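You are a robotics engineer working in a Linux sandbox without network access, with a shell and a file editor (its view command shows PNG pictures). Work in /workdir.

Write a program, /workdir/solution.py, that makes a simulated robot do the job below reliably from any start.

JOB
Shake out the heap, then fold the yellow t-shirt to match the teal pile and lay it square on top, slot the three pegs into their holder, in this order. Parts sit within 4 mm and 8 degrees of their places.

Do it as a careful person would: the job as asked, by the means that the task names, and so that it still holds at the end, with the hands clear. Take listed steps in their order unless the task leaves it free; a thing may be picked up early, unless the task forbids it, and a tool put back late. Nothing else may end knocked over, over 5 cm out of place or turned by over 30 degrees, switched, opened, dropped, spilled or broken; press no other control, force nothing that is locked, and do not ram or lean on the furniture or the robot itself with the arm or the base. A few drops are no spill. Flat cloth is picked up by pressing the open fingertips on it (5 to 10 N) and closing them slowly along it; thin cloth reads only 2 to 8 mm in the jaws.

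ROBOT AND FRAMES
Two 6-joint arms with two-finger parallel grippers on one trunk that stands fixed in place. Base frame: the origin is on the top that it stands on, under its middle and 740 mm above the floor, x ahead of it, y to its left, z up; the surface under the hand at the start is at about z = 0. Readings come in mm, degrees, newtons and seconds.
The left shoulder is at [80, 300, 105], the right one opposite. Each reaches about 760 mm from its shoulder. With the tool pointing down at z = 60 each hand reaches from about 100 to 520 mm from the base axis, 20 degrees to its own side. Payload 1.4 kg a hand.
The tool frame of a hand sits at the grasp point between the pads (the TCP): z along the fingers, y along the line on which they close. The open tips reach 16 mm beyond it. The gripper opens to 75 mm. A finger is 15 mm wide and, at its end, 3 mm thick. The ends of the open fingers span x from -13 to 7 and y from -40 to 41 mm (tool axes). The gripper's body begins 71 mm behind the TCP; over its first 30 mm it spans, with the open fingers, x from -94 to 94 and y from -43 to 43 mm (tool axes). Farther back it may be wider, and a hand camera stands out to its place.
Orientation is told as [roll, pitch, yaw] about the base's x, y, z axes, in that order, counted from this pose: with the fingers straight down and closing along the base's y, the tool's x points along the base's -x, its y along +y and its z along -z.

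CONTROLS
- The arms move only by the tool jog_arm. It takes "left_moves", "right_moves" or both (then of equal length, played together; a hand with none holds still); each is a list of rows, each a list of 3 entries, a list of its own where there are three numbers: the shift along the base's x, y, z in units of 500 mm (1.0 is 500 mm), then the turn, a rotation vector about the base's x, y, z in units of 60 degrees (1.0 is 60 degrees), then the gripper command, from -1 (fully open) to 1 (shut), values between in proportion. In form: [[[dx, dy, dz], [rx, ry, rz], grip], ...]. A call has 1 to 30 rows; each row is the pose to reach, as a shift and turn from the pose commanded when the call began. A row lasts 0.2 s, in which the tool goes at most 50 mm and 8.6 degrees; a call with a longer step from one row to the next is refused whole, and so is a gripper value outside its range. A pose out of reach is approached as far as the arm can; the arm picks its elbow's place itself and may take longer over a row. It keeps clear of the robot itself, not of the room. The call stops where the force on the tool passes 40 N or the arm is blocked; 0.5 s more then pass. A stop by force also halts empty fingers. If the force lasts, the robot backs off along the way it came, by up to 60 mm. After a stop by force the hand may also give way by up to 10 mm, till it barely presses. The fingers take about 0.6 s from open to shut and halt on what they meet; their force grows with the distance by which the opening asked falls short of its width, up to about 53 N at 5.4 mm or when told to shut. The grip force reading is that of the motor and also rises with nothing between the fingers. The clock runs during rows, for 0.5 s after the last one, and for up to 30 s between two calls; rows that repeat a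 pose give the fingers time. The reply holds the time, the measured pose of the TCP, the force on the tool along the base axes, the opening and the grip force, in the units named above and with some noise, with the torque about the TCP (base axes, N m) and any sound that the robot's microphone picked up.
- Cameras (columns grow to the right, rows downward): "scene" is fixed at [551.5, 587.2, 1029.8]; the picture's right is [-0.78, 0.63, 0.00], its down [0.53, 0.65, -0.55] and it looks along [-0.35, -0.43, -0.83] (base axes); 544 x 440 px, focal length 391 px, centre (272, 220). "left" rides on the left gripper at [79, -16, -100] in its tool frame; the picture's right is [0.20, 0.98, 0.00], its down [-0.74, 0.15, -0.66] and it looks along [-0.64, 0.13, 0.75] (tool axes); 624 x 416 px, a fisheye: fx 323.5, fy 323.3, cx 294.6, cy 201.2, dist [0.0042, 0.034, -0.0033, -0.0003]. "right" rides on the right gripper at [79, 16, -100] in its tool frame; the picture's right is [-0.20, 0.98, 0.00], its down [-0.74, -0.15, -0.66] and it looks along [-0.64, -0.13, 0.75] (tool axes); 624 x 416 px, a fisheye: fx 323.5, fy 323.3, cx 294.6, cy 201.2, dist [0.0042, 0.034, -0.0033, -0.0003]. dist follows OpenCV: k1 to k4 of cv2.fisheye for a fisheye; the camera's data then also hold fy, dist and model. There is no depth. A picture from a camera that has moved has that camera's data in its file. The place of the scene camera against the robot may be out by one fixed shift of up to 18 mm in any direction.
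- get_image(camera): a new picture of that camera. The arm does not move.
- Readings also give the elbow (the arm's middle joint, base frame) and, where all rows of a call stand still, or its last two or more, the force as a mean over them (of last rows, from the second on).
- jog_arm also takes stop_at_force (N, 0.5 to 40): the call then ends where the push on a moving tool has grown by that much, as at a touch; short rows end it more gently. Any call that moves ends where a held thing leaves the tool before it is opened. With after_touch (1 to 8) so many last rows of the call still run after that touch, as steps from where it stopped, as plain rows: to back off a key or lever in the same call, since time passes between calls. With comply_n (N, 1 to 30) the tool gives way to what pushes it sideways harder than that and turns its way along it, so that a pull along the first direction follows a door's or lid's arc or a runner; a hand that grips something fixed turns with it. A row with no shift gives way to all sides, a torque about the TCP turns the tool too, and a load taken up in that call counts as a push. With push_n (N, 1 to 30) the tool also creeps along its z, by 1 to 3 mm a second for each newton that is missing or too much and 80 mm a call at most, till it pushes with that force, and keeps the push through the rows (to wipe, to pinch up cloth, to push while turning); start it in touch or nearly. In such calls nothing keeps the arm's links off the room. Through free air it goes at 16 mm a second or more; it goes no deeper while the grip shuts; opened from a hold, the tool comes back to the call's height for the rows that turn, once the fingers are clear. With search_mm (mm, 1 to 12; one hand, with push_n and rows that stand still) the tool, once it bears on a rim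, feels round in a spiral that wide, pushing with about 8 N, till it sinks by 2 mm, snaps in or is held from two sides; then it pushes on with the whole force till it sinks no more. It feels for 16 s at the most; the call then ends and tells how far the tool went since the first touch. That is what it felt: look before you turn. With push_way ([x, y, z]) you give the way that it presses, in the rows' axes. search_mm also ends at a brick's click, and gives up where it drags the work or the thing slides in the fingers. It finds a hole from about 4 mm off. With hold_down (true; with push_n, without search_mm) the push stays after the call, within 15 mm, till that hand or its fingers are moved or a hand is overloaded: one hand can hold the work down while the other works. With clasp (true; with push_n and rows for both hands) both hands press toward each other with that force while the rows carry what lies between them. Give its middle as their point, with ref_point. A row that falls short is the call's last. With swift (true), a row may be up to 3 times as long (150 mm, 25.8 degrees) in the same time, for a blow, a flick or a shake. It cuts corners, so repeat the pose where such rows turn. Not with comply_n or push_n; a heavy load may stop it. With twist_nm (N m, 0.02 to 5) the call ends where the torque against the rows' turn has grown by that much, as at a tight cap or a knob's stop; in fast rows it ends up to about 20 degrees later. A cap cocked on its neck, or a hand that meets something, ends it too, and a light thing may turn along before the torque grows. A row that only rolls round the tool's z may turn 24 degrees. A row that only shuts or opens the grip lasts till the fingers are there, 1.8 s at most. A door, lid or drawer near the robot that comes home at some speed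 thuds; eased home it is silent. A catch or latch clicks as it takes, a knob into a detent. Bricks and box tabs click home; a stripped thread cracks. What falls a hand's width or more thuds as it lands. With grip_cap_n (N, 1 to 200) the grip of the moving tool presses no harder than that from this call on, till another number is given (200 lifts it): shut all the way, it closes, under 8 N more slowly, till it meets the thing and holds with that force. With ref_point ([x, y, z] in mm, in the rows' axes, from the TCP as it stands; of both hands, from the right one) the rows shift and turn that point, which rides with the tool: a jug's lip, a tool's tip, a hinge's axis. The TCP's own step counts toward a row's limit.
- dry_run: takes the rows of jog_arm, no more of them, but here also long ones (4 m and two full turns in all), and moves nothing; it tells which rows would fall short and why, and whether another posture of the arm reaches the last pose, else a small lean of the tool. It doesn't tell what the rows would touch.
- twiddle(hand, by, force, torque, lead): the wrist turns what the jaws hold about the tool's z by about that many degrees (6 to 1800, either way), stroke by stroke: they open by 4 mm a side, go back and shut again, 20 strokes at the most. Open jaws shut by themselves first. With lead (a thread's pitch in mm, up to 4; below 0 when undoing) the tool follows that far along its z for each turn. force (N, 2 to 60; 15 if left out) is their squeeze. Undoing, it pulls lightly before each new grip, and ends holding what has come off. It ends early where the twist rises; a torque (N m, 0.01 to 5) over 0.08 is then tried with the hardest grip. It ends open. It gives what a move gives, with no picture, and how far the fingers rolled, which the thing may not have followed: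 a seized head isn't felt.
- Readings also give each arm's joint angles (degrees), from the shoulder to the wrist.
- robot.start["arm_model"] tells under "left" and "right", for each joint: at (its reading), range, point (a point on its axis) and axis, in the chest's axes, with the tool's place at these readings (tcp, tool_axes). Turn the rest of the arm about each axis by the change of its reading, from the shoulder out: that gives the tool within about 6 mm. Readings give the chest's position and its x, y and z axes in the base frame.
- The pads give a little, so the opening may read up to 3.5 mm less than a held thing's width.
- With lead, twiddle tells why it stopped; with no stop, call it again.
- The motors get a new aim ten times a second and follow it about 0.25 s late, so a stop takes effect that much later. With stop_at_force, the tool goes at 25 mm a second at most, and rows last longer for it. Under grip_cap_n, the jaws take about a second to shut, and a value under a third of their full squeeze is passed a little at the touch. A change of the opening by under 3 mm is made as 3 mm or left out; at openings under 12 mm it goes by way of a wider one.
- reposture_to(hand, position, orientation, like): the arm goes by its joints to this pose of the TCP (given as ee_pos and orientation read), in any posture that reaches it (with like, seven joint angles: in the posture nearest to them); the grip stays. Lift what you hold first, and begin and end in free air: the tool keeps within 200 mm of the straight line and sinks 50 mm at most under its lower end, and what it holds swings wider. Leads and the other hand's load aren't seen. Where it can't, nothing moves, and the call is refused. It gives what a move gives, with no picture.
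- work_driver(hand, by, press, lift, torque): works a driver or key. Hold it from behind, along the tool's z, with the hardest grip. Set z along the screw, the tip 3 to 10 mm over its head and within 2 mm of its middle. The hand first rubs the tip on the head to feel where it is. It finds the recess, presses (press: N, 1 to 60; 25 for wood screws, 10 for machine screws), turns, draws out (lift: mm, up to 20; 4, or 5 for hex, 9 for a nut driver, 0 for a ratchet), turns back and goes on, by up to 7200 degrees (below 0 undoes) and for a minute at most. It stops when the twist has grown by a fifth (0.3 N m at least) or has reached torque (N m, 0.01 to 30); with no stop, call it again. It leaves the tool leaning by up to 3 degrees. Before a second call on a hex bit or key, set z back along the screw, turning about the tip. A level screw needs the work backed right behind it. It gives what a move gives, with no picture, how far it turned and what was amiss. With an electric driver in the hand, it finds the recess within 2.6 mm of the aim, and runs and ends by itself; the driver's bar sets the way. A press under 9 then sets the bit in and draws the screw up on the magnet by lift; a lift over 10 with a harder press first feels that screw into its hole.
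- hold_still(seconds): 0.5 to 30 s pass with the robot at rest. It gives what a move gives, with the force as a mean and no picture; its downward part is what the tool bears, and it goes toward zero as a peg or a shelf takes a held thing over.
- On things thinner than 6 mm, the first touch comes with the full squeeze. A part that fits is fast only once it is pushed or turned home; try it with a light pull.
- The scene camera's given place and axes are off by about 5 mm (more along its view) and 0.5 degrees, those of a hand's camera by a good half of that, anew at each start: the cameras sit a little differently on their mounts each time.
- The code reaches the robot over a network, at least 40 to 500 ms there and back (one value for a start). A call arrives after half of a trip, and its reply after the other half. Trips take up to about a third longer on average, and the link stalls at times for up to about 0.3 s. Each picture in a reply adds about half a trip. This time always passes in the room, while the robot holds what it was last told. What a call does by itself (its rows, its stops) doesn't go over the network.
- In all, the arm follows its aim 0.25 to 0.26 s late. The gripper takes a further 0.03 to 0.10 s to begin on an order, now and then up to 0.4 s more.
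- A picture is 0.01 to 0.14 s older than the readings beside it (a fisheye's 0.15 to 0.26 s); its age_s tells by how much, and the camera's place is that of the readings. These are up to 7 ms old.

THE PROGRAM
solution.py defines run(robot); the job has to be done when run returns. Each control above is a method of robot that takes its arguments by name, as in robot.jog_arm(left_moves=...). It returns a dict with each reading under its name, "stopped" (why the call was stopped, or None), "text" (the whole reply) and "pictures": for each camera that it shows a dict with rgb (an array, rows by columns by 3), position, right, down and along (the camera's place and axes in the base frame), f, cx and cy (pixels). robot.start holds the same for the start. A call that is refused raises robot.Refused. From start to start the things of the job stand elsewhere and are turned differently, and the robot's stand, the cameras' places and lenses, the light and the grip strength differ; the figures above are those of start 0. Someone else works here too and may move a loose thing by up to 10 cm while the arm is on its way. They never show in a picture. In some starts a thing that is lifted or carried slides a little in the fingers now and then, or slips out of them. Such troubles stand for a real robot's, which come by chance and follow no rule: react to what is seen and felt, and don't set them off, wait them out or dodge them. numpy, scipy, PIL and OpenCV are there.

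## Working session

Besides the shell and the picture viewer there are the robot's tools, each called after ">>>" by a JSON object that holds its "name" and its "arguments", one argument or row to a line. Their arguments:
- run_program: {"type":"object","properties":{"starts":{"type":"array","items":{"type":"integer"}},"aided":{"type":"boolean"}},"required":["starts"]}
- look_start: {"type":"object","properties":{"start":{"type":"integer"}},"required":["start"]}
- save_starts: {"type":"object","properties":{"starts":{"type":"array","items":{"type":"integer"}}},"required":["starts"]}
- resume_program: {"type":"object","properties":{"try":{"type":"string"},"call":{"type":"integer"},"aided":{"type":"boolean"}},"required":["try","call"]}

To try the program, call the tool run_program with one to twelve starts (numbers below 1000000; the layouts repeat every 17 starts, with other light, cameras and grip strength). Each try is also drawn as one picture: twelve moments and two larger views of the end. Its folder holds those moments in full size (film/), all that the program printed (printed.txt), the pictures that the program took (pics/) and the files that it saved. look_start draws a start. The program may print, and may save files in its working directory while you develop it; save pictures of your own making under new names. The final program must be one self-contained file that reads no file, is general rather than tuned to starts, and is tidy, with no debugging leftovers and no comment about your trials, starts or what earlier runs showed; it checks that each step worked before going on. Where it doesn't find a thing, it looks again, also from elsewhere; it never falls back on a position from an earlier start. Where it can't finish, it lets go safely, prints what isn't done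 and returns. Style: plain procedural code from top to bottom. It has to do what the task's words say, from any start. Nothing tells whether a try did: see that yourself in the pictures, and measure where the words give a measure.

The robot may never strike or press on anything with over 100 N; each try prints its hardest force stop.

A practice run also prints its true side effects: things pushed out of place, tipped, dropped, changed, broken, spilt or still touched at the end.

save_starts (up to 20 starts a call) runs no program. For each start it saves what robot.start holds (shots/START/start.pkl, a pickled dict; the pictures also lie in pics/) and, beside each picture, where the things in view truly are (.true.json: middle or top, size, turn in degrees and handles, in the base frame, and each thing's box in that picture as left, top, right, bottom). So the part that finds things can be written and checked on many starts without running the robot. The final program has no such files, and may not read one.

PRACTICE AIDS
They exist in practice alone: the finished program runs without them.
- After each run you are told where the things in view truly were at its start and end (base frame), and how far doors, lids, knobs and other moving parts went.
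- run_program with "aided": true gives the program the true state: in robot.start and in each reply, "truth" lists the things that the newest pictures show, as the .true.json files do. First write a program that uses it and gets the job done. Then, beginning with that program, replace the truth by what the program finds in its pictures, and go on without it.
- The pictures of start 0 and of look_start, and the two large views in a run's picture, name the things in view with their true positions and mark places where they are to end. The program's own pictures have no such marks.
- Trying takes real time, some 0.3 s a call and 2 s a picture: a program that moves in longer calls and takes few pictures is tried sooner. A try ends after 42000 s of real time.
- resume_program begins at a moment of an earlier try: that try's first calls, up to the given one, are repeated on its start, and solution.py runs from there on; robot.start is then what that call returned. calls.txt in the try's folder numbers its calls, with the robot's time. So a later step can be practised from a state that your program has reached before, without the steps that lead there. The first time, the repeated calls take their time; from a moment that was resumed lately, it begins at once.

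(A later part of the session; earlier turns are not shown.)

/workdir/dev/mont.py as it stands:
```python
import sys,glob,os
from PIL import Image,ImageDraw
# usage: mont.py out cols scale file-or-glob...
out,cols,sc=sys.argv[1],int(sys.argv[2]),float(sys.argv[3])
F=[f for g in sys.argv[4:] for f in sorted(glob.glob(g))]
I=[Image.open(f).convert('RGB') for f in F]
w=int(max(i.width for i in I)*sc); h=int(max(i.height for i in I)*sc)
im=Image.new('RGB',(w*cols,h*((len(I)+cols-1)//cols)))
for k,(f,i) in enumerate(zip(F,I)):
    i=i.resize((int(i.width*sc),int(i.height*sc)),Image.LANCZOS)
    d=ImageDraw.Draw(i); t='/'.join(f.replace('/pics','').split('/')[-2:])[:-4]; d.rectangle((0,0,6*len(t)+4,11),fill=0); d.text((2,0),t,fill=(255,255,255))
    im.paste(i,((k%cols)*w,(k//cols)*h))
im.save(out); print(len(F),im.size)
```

View /tmp/a.jpg

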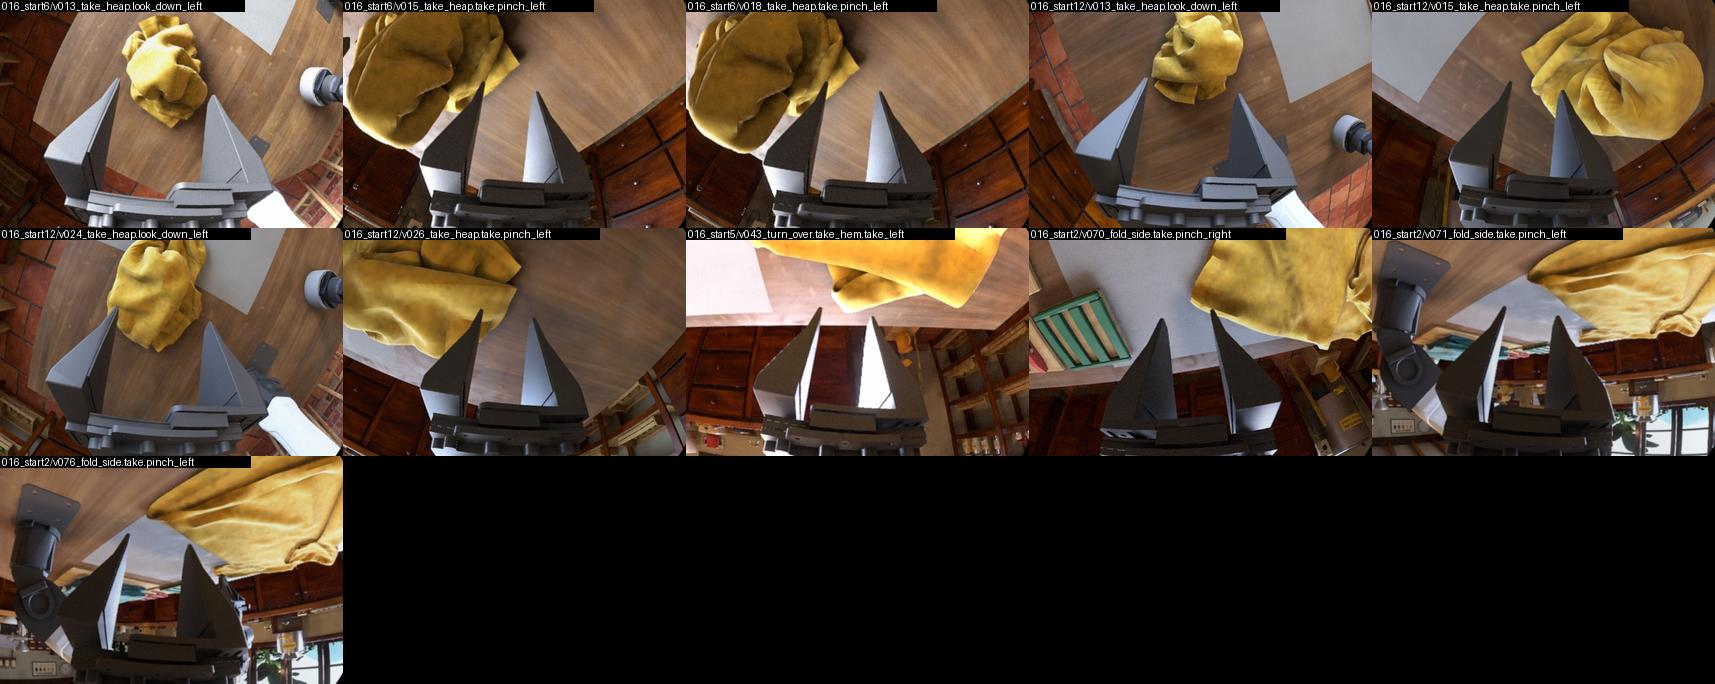

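```bash
cd /workdir; for i in 1 4 8 13 15 16 12 2 3 5 0 6; do echo "== $i $(grep -c MISS runs/016_start$i/log.txt) $(grep -B3 MISS runs/016_start$i/log.txt | grep -o '^#[0-9]* [a-z_]*' | tr '\n' ' ')"; grep -E "TRUTH pile" runs/016_start$i/log.txt | head -1 | tr '\n' ' '; grep -E "pile by hand|box teal|  pile \[|skew|scene shift|edges|stopped" runs/016_start$i/log.txt | cut -c1-70 | tr -s ' ' | tr '\n' '|'; echo; done
for d in runs/002_start3 runs/003_start3 runs/005_start1 runs/016_start1; do echo $d; grep -o " t [0-9.]* wall [0-9]*" $d/log.txt | awk 'NR%6==0' | head -8 | tr '\n' ';'; echo; done
```

```text
== 1 0 
  TRUTH pile [275.0, -494.0, 39.0] 96.0  pile [ 284. -508.] 3.0 209.0 177.0 shift [0. 0.]| pile by hand [ 276. -484.] 4.4 208.0 175.0| skew 0.0 [np.float64(-334.0)]| scene shift [-3. -1.]| edges left [93. 63.]| edges right [ 94. 100.]| edges left [98. 68.]|#87 fold_in_half.fold.carry t 165.5 wall 3665 stopped in row 7 (right | pile [ 283. -513.] -90.0 176.0 208.0 shift [-3. -1.]| box teal [ 258. -495.] -85.9 moved [-25. 18.]| box teal [ 256. -495.] -86.2 moved [-2. -0.]|
== 4 0 
  TRUTH pile [277.0, -469.0, 39.0] 95.0  pile [ 274. -449.] 3.4 221.0 173.0 shift [0. 0.]| pile by hand [ 267. -489.] 3.7 212.0 174.0| skew 0.0 [np.float64(-360.0), np.float64(-508.0)]| scene shift [ 13.8 -15.9]| edges left [82. 74.]| edges right [106. 124.]| edges left [88. 70.]| pile [ 288. -465.] 3.4 221.0 173.0 shift [ 14. -16.]| box teal [ 289. -493.] -0.0 moved [ 1. -28.]|
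== 8 0 
  TRUTH pile [284.0, -476.0, 39.0] 95.0  pile [ 282. -466.] 5.0 213.0 177.0 shift [0. 0.]| pile by hand [ 283. -476.] 4.1 204.0 173.0| skew 0.0 [np.float64(-344.0)]| scene shift [ 2. -33.3]| edges left [43. 78.]| edges right [111. 96.]| edges left [36. 76.]| pile [ 285. -500.] 5.0 214.0 177.0 shift [ 2. -33.]| box teal [ 287. -491.] 5.0 moved [2. 9.]|
== 13 0 
  TRUTH pile [279.0, -495.0, 39.0] 89.0  pile [ 287. -501.] -0.0 206.0 174.0 shift [0. 0.]| pile by hand [ 284. -517.] -2.9 224.0 185.0| skew 0.0 [np.float64(-354.0), np.float64(-518.0)]| scene shift [-9.5 11.2]| edges left [76. 74.]| edges right [107. 89.]| edges left [80. 83.]|#83 fold_in_half.fold.carry t 152.5 wall 3138 stopped in row 20 (right| pile [ 278. -490.] -90.0 174.0 206.0 shift [-9. 11.]| box teal [ 292. -512.] -91.5 moved [ 15. -22.]|
== 15 0 
  TRUTH pile [290.0, -496.0, 39.0] 89.0  pile [ 290. -497.] -0.0 216.0 178.0 shift [0. 0.]| pile by hand [ 290. -491.] -0.0 208.0 172.0| skew 0.0 [np.float64(-342.0)]| scene shift [ 9.5 -16.6]| edges left [83. 79.]| edges right [113. 80.]| edges left [82. 86.]| pile [ 300. -514.] 90.0 178.0 216.0 shift [ 10. -17.]| box teal [ 267. -497.] 90.0 moved [-32. 17.]| box teal [ 263. -496.] 90.0 moved [-4. 1.]|
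== 16 1 #66 fold_side 
  TRUTH pile [274.0, -451.0, 39.0] 97.0  pile [ 273. -464.] 2.6 206.0 168.0 shift [0. 0.]| pile by hand [ 271. -461.] 11.3 211.0 177.0| skew 0.0 [np.float64(-342.0), np.float64(-490.0)]| scene shift [18.3 6.5]| edges right [86. 82.]| edges left [80. 78.]| edges right [104. 99.]| pile [ 292. -457.] -87.3 168.0 206.0 shift [18. 7.]| box teal [ 255. -466.] -76.0 moved [-36. -8.]| box teal [ 255. -464.] -76.5 moved [-1. 2.]|
== 12 3 #52 take_hem #126 stack #131 stack 
  TRUTH pile [280.0, -321.0, 39.0] 92.0  pile [ 288. -321.] 1.6 214.0 175.0 shift [0. 0.]| pile by hand [ 281. -321.] 2.4 207.0 171.0| skew 12.027027027027026 [np.float64(-186.0)]| scene shift [ 12.5 -35.9]| edges left [ 85. 103.]| edges right [109. 111.]| edges left [ 85. 103.]| pile [ 301. -357.] -88.4 175.0 214.0 shift [ 12. -36.]| box teal [ 262. -325.] -90.0 moved [-38. 32.]| box teal [ 258. -323.] -86.6 moved [-4. 2.]|
== 2 3 #73 fold_side #78 fold_side #83 fold_side 
  TRUTH pile [284.0, -519.0, 39.0] 90.0  pile [ 291. -517.] -0.0 206.0 174.0 shift [0. 0.]| pile by hand [ 286. -533.] -2.4 222.0 183.0| skew 0.0 [np.float64(-344.0), np.float64(-494.0)]| scene shift [-13. -11.5]| scene shift [-11.5 -12.5]| edges left [74. 89.]|
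== 3 1 #84 fold_side 
  TRUTH pile [282.0, -498.0, 39.0] 91.0  pile [ 285. -511.] -0.0 202.0 170.0 shift [0. 0.]| pile by hand [ 283. -517.] 2.1 216.0 176.0| skew 0.0 [np.float64(-346.0), np.float64(-502.0)]| scene shift [8.5 8. ]| scene shift [ 7. 12.]| edges left [90. 82.]| edges right [ 92. 118.]| edges left [98. 82.]| pile [ 292. -499.] -0.0 202.0 170.0 shift [ 7. 12.]| box teal [ 301. -520.] -0.0 moved [ 9. -20.]|
== 5 3 #73 fold_side #78 fold_side #85 fold_side 
  TRUTH pile [282.0, -486.0, 39.0] 89.0  pile [ 291. -517.] -0.0 210.0 190.0 shift [0. 0.]| pile by hand [ 285. -491.] -1.8 213.0 176.0| skew 0.0 [np.float64(-348.0)]| scene shift [-4.5 8.5]| scene shift [7.5 8.5]|#75 fold_side.take.pinch t 132.5 wall 2958 stopped in row 4 (left hand|
== 0 0 
  TRUTH pile [282.0, -361.0, 39.0] 92.0  pile [ 291. -405.] -0.0 218.0 178.0 shift [0. 0.]| pile by hand [ 282. -368.] 3.0 208.0 172.0| skew 11.216216216216216 [np.float64(-192.0), np.float64(-432.0)]| scene shift [ 2.7 29.6]| scene shift [ 4.9 30.1]| edges left [88. 84.]| edges right [81. 96.]| edges left [102. 88.]| pile [ 296. -375.] -90.0 178.0 218.0 shift [ 5. 30.]| box teal [ 266. -371.] -86.6 moved [-30. 4.]| box teal [ 265. -370.] -85.6 moved [-1. 1.]|
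== 6 0 
  TRUTH pile [287.0, -481.0, 39.0] 87.0  pile [ 302. -490.] -3.4 222.0 179.0 shift [0. 0.]| pile by hand [ 298. -463.] -3.4 218.0 182.0| skew 0.0 [np.float64(-332.0), np.float64(-500.0)]| scene shift [ 9. -4.4]| scene shift [ 7. -5.4]|#72 fold_side.fold.carry t 128.1 wall 3497 stopped in row 6 (left hand|
runs/002_start3

runs/003_start3

runs/005_start1

runs/016_start1
 t 12.0 wall 50; t 29.8 wall 706; t 38.5 wall 1227; t 57.9 wall 1605; t 77.6 wall 2200; t 93.9 wall 2417; t 110.6 wall 2625; t 133.1 wall 3031;grep: runs/002_start3/log.txt: No such file or directory
grep: runs/003_start3/log.txt: No such file or directory
```

```bash
cd /workdir; python3 dev/mont.py /tmp/a.jpg 4 0.7 'runs/016_start6/film/0[2-4]*' 'runs/016_start12/film/0[1-3]*' 'runs/016_start6/v03[12]*'
```

```text
7 (1792, 616)
```

View /tmp/a.jpg

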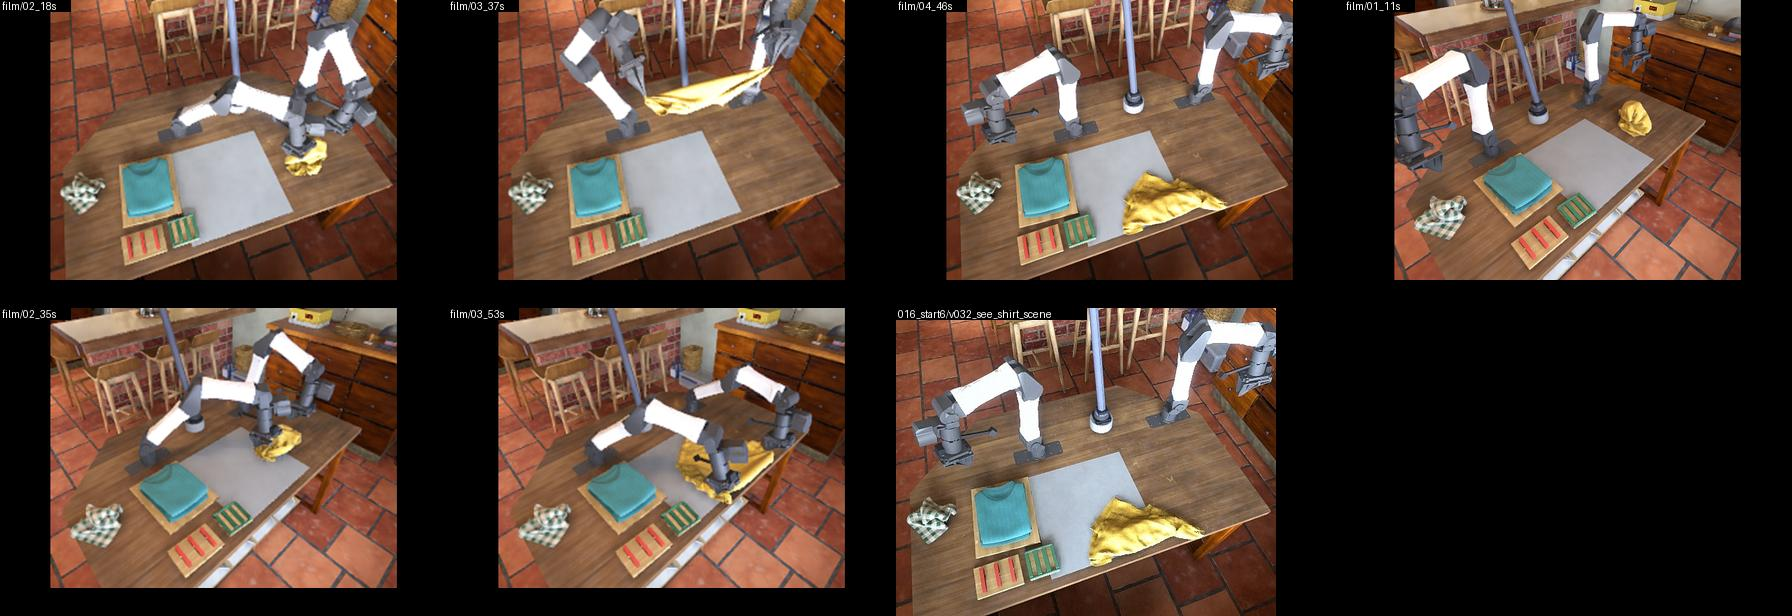

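```bash
cd /workdir; ls; ls src runs; wc -l src/*.py; cat src/a_arm.py
```

```text
dev
old
pics
runs
shots
solution.py
src
start0
runs:
002_start3
003_start11
003_start3
003_start4
003_start6
003_start9
004_start1
004_start13
004_start15
004_start16
004_start2
004_start3
004_start4
004_start5
004_start6
004_start7
004_start8
004_start9
005_start1
005_start13
005_start15
005_start2
005_start3
005_start4
005_start6
005_start9
006_start1
006_start13
006_start15
006_start16
006_start2
006_start3
006_start4
006_start5
006_start6
006_start7
006_start8
006_start9
007_start1
008_start2
009_start1
009_start2
010_start1
010_start2
012_start1
012_start13
012_start15
012_start16
012_start18
012_start21
012_start25
012_start30
012_start32
012_start33
012_start4
012_start8
013_start1
013_start2
013_start3
013_start4
013_start5
013_start6
014_start1
014_start13
014_start15
014_start16
014_start18
014_start2
014_start21
014_start25
014_start3
014_start4
014_start5
014_start8
015_start0
015_start1
015_start12
015_start13
015_start2
015_start3
015_start4
015_start5
015_start6
015_start7
015_start8
015_start9
016_start0
016_start1
016_start12
016_start13
016_start15
016_start16
016_start2
016_start3
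016_start4
016_start5
016_start6
016_start8

src:
a_arm.py
b_see.py
build.sh
c_cloth.py
d_shirt.py
e_pegs.py
fake.py
fk.py
ids.py
job11.py
job13.py
job14.py
job15.py
job16.py
z_dbg.py
  281 src/a_arm.py
  146 src/b_see.py
  195 src/c_cloth.py
  249 src/d_shirt.py
  239 src/e_pegs.py
   95 src/fake.py
   11 src/fk.py
    1 src/ids.py
   50 src/job11.py
   32 src/job13.py
   58 src/job14.py
   48 src/job15.py
   18 src/job16.py
   41 src/z_dbg.py
 1464 total
from itertools import product

import cv2
import numpy as np
from scipy.optimize import least_squares
from scipy.spatial.transform import Rotation as Rot

HANDS = ("left", "right")
SIDE = {"left": 1, "right": -1}
OTHER = {"left": "right", "right": "left"}
BASE = {"left": np.array([60.0, 300.0]), "right": np.array([60.0, -300.0])}
TOOL_DOWN = np.diag([-1.0, 1.0, -1.0])
TIP = np.array([-3.0, 0.0, 16.0])  # middle of the fingertips, in the tool frame
WRIST_TO_TIP = TIP + [43.5, 0, 166.5]
UP = np.array([0.0, 0.0, 1.0])
AHEAD = np.array([1.0, 0.0])
JOINT_RANGE = np.array([[-140, -84, 48, -83, -83, -113], [140, 114, 168, 83, 83, 113]])
# Balls that stand for the left arm (the right one mirrors y): link, centre in the link's frame, radius.
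BALLS = np.array([
    [0, 0, 0, 137, 50], [0, 0, -10, 262, 58], [1, 0, -5, 70, 39], [1, 0, -5, 125, 25], [1, 0, -7, 180, 24],
    [1, -5, -19, 265, 22], [2, 0, -25, 49, 20], [2, -78, 0, 79, 30], [2, -35, 0, 79, 25], [3, 7, -13, 36, 20],
    [4, 8, 0, -83, 30], [4, -82, -38, -92, 14], [4, -88, 35, -92, 12], [4, 81, -23, -135, 14],
    [4, 70, 26, -98, 10], [4, -45, 0, -100, 25], [4, 3, 0, -10, 14]])
RADII = BALLS[:, 4]
ALONG_EDGE = (1, 0.12, 0.12)  # cloth bends freely about the fingertips' edge, the tool's x
SAME_SLOPE = ((0.15, 1, 0.15), (0.15, 1, 0.15), (0.15, 13, 0.15))  # the jaws close as steeply as asked
SAME_FACING = ((0.2, 0.1, 0.1), (0.5, 8, 0.5), (0.2, 0.1, 0.1))  # what hangs from the jaws keeps facing the robot

state = {}  # the robot, its newest readings and the openings asked of the jaws


class Setback(Exception):
    """A step did not work out."""


# ---------------------------------------------------------------- geometry

def unit(v):
    v = np.asarray(v, float)
    return v / (np.linalg.norm(v) + 1e-12)


def at(p, z):
    return np.array([p[0], p[1], z], float)


def left_of(d):
    return np.array([-d[1], d[0]])


def angle(d):
    return np.degrees(np.arctan2(d[1], d[0]))


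def heading(degrees):
    return np.array([np.cos(np.radians(degrees)), np.sin(np.radians(degrees))])


def turn(axis, degrees):
    """Rotations about one axis."""
    return Rot.from_rotvec(np.multiply.outer(np.radians(degrees), unit(axis))).as_matrix()


def tilt(lean):
    """Turn that leans the fingertips along `lean`, by its length in degrees."""
    return turn([lean[1], -lean[0], 0], np.hypot(*lean))


def tool(yaw, lean=(0, 0)):
    return tilt(lean) @ turn(UP, yaw) @ TOOL_DOWN


def axes_from(x, z):
    """Tool axes with this x, and z as near to the given one as that allows."""
    x = unit(x)
    z = unit(z - x * (x @ z))
    return np.column_stack([x, np.cross(z, x), z])


def turn_between(Ra, Rb):
    return np.degrees(Rot.from_matrix(Rb @ Ra.T).as_rotvec())


def between(a, b, t):
    """The pose a share t of the way from a to b. A pose is (place of the fingertips, tool axes as columns)."""
    return a[0] + (b[0] - a[0]) * t, cv2.Rodrigues(np.radians(turn_between(a[1], b[1])) * t)[0] @ a[1]


# ---------------------------------------------------------------- arm model

def joints(hand, p, R):
    """Joint angles for a pose or a stack of poses. Beyond reach the elbow bends backward."""
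    wrist = p - R @ WRIST_TO_TIP - at(BASE[hand], 105)
    swing = np.arctan2(wrist[..., 1], wrist[..., 0])
    cos, sin = np.cos(swing)[..., None], np.sin(swing)[..., None]
    out, left, up = cos * R[..., 0, :] + sin * R[..., 1, :], cos * R[..., 1, :] - sin * R[..., 0, :], R[..., 2, :]
    pitch = np.arctan2(out[..., 2], up[..., 2]) % (2 * np.pi)
    r = np.hypot(wrist[..., 0], wrist[..., 1]) - 20 - 73.9 * np.sin(pitch)
    h = wrist[..., 2] - 73.9 * np.cos(pitch)
    c = (r * r + h * h - 264 ** 2 - 252.2 ** 2) / (2 * 264 * 252.2)
    bend = np.arccos(np.clip(c, -1, 1)) - np.maximum(0, c - 1)
    shoulder = np.arctan2(r, h) - np.arctan2(252.2 * np.sin(bend), 264 + 252.2 * np.cos(bend))
    elbow = bend + np.radians(13.77)
    x = out * np.cos(pitch)[..., None] - up * np.sin(pitch)[..., None]
    return np.degrees(np.stack([swing, shoulder, elbow, pitch - shoulder - elbow,
                                np.arcsin(np.clip(left[..., 2], -1, 1)), np.arctan2(-x[..., 1], x[..., 0])], -1))


def frames(hand, q):
    """Origins and axes of the links for a stack of joint angles; the last one is the tool's pose."""
    x, y, z = np.eye(3)
    swing = turn(z, q[:, 0])
    upper, fore, wrist = [swing @ turn(y, a) for a in (q[:, 1], q[:, 1:3].sum(1) - 13.77, q[:, 1:4].sum(1))]
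    neck = wrist @ turn(x, -q[:, 4])
    axes = [upper, fore, wrist, neck, neck @ turn(z, q[:, 5])]
    steps = [at(BASE[hand], 105) + 20 * swing @ x, 264 * upper @ z, 252.2 * fore @ z, 73.9 * wrist @ z,
             axes[4] @ WRIST_TO_TIP]
    return np.cumsum(steps, 0), np.array(axes)


def balls(hand, q):
    """Centres of the arm's balls, for each row of joint angles."""
    origins, axes = frames(hand, np.atleast_2d(q))
    link = BALLS[:, 0]
    return np.swapaxes(origins[link], 0, 1) + np.einsum("bnij,bj->nbi", axes[link], BALLS[:, 1:4] * [1, SIDE[hand], 1])


def gap(a, b):
    """Least distance between two arms, given by their balls."""
    return (np.linalg.norm(a[:, :, None] - b[:, None], axis=-1) - RADII[:, None] - RADII).min((1, 2))


def strain(hand, q, other, floor):
    """By how much postures break the joints' ranges or come too near the arm's own axis, the table,
    the trunk or the other arm."""
    own = balls(hand, q)
    shoulder, elbow, pitch = np.radians([q[:, 1], q[:, 1:3].sum(1) - 13.77, q[:, 1:4].sum(1)])
    excess = [
        (12 - 264 * np.sin(shoulder) - 252.2 * np.sin(elbow) - 73.9 * np.sin(pitch)) / 4,
        np.maximum(JOINT_RANGE[0] - q, q - JOINT_RANGE[1]).max(1),
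        np.minimum(q[:, 2] - 123, q[:, 2] + 0.35 * q[:, 3] - 146),
        (floor + 6 + RADII - own[..., 2])[:, :-1].max(1),
        (58 + RADII - np.linalg.norm(own[..., :2], axis=-1)).max(1),
        (105 + RADII - np.linalg.norm(own - at(BASE[OTHER[hand]], 50), axis=-1)).max(1),
        np.zeros(len(q)) if other is None else (36 - gap(own, other)) / 2]
    return (np.maximum(0, excess) ** 2).sum(0)


def plan(wishes, care=1, floor=0, before=None):
    """Tool axes, as near to each hand's wish as the arms can take them.

    A wish is (places, axes). `care` weighs the errors of the axes' components (base axes by tool axes);
    `before` holds the poses just before, to whose joint angles the new ones keep close.
    """
    dice = np.random.default_rng(0)
    best = {h: (before or wishes)[h][1] for h in wishes}
    arms = {h: None if h in wishes else balls(h, joints(h, *pose(h))) for h in HANDS}
    total = {}
    for spread in (30, 22, 15, 10, 6, 3, 1.5):
        for h, (places, wish) in wishes.items():
            turns = Rot.from_rotvec(dice.normal(0, spread, (120 if before else 500, 3)), degrees=True).as_matrix()
            R = np.concatenate([[best[h], wish], turns @ best[h]])
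            cost = ((R - wish) ** 2 * care).sum((1, 2))
            for p in np.atleast_2d(places):
                q = joints(h, p, R)
                cost += strain(h, q, arms[OTHER[h]], floor) / 30 + (np.maximum(0, abs(q[:, 4]) - 55) / 50) ** 2
            if before:
                cost += (((q - joints(h, *before[h])) / 55) ** 4).sum(1)
            best[h], arms[h], total[h] = R[cost.argmin()], balls(h, q[cost.argmin()]), cost.min()
    return best, sum(total.values())


def planned(stations, care, floor=0):
    """Stations (dicts of the hands' wished poses), cut short and given axes that the arms can take."""
    done = [{h: pose(h) for h in stations[0]}]
    for a, b in zip(done[:1] + list(stations), stations):
        count = 1 + int(max(max(np.linalg.norm(b[h][0] - a[h][0]) / 70,
                                np.linalg.norm(turn_between(a[h][1], b[h][1])) / 25) for h in b))
        for t in np.linspace(0, 1, count + 1)[1:]:
            wishes = {h: between(a[h], b[h], t) for h in b}
            axes, cost = plan(wishes, care, floor, done[-1])
            done.append({h: (wishes[h][0], axes[h]) for h in b})
            trace(done[-1], wishes, cost)  #dbg
    return done[1:]


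# ---------------------------------------------------------------- moving

def reading(hand, name):
    return state["readings"][hand + "_" + name]


def pose(hand):
    R = Rot.from_euler("xyz", reading(hand, "orientation"), degrees=True).as_matrix() @ TOOL_DOWN
    return np.array(reading(hand, "ee_pos"), float) + R @ TIP, R


def play(rows, **options):
    """Play each hand's rows of (place, axes, opening); tells why they were stopped, if they were."""
    count = len(next(iter(rows.values())))
    for first in range(0, count, 30):
        moves = {}
        for hand, own in rows.items():
            p0, R0 = own[first - 1][:2] if first else pose(hand)
            moves[hand + "_moves"] = [
                [((p - R @ TIP - p0 + R0 @ TIP) / 500).tolist(), (turn_between(R0, R) / 60).tolist(),
                 float(np.clip(1 - opening / 37.5, -1, 1))]
                for p, R, opening in own[first:first + 30]]
            state["opening"][hand] = own[first:first + 30][-1][2]
        state["readings"] = state["robot"].jog_arm(**moves, **options)
        note(rows)  #dbg
        if state["readings"]["stopped"]:
            return state["readings"]["stopped"]
    return None


def go(*stations, step=46, opening=None, wait=0, rest=0, **options):
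    """Straight moves through stations (dicts of the hands' poses), in rows of at most `step` mm,
    with `wait` rows at the first station and `rest` rows at the last."""
    path = [{h: pose(h) for h in stations[0]}, *stations]
    degrees = 20 if options.get("swift") else 8
    total = np.cumsum([0] + [1e-6 + max(
        max(np.linalg.norm(b[h][0] - b[h][1] @ TIP - a[h][0] + a[h][1] @ TIP) / step,
            np.linalg.norm(turn_between(a[h][1], b[h][1])) / degrees) for h in a) for a, b in zip(path, path[1:])])
    marks = np.interp(np.linspace(0, total[-1], int(total[-1]) + 2)[1:], total, np.arange(len(path)))
    rows = {h: [] for h in path[0]}
    for mark in sorted([*marks, *[1] * wait, *[marks[-1]] * rest]):
        i = min(int(mark), len(path) - 2)
        for h, own in rows.items():
            own.append((*between(path[i][h], path[i + 1][h], mark - i),
                        state["opening"][h] if opening is None else opening))
    return play(rows, **options)


def shifted(hands, shift):
    """The hands' poses, moved by one shift."""
    return {h: (pose(h)[0] + shift, pose(h)[1]) for h in hands}


def fly(goals, above=120, opening=None):
    """Quick moves of empty hands by their joints at a safe height, one after the other where they would meet."""
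    ends = [{h: pose(h) for h in goals}, goals]
    if max(np.linalg.norm((goals[h][0] - pose(h)[0])[:2]) + np.linalg.norm(turn_between(goals[h][1], pose(h)[1]))
           for h in goals) < 50:
        return go(goals, opening=opening, rest=1)
    raised = []
    for end in ends:
        wishes = {h: (at(p, max(p[2], above)), R) for h, (p, R) in end.items()}
        axes = plan(wishes, floor=above - 40)[0]
        raised.append({h: (wishes[h][0], axes[h]) for h in goals})
    first, last = [{h: joints(h, *end.get(h, pose(h))) for h in HANDS} for end in raised]
    t = np.linspace(0, 1, 25)
    routes = []
    for share, lead in ((1, "left"), (0.7, "left"), (0.7, "right"), (0.5, "left"), (0.5, "right")):
        q = {h: first[h] + np.outer(np.clip((t if h == lead else t - 1 + share) / share, 0, 1), last[h] - first[h])
             for h in HANDS}
        routes.append((sum(strain(h, q[h], balls(OTHER[h], q[OTHER[h]]), 0).max() for h in goals) - 40 * share, q))
    log('  fly', [round(r[0]) for r in routes])  #dbg
    tools = {h: [part[-1] for part in frames(h, q)] for h, q in min(routes, key=lambda r: r[0])[1].items()}
    middle = [{h: (at(tools[h][0][i], max(tools[h][0][i][2], above)), tools[h][1][i]) for h in goals}
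              for i in range(len(t))]
    return go(*middle, goals, step=100, opening=opening, rest=1, swift=True)


def park(centre=(340, 0), radius=260):
    """Put the arms where they hide least of a patch of the table from the scene camera."""
    eye = np.array(state["robot"].start["pictures"]["scene"]["position"], float)
    spots = np.array([at(centre + r * radius * heading(a), 0) for r in (0.5, 1) for a in range(0, 360, 15)])
    sight = (eye - spots) / np.linalg.norm(eye - spots, axis=1)[:, None]
    goals = {}
    for hand in HANDS:
        options = []
        for swing, r in product((70, 100, 130), (250, 380)):
            out = heading(SIDE[hand] * swing)
            goal = at(BASE[hand] + r * out, 150), tool(angle(out), out * 12)
            miss = np.linalg.norm(np.cross(balls(hand, joints(hand, *goal))[0, :, None] - spots, sight), axis=-1)
            options.append(((miss < np.maximum(RADII, 45)[:, None] + 25).any(0).sum() + swing / 100 + r / 1000, goal))
        goals[hand] = min(options, key=lambda o: o[0])[1]
    fly(goals, above=140)
```

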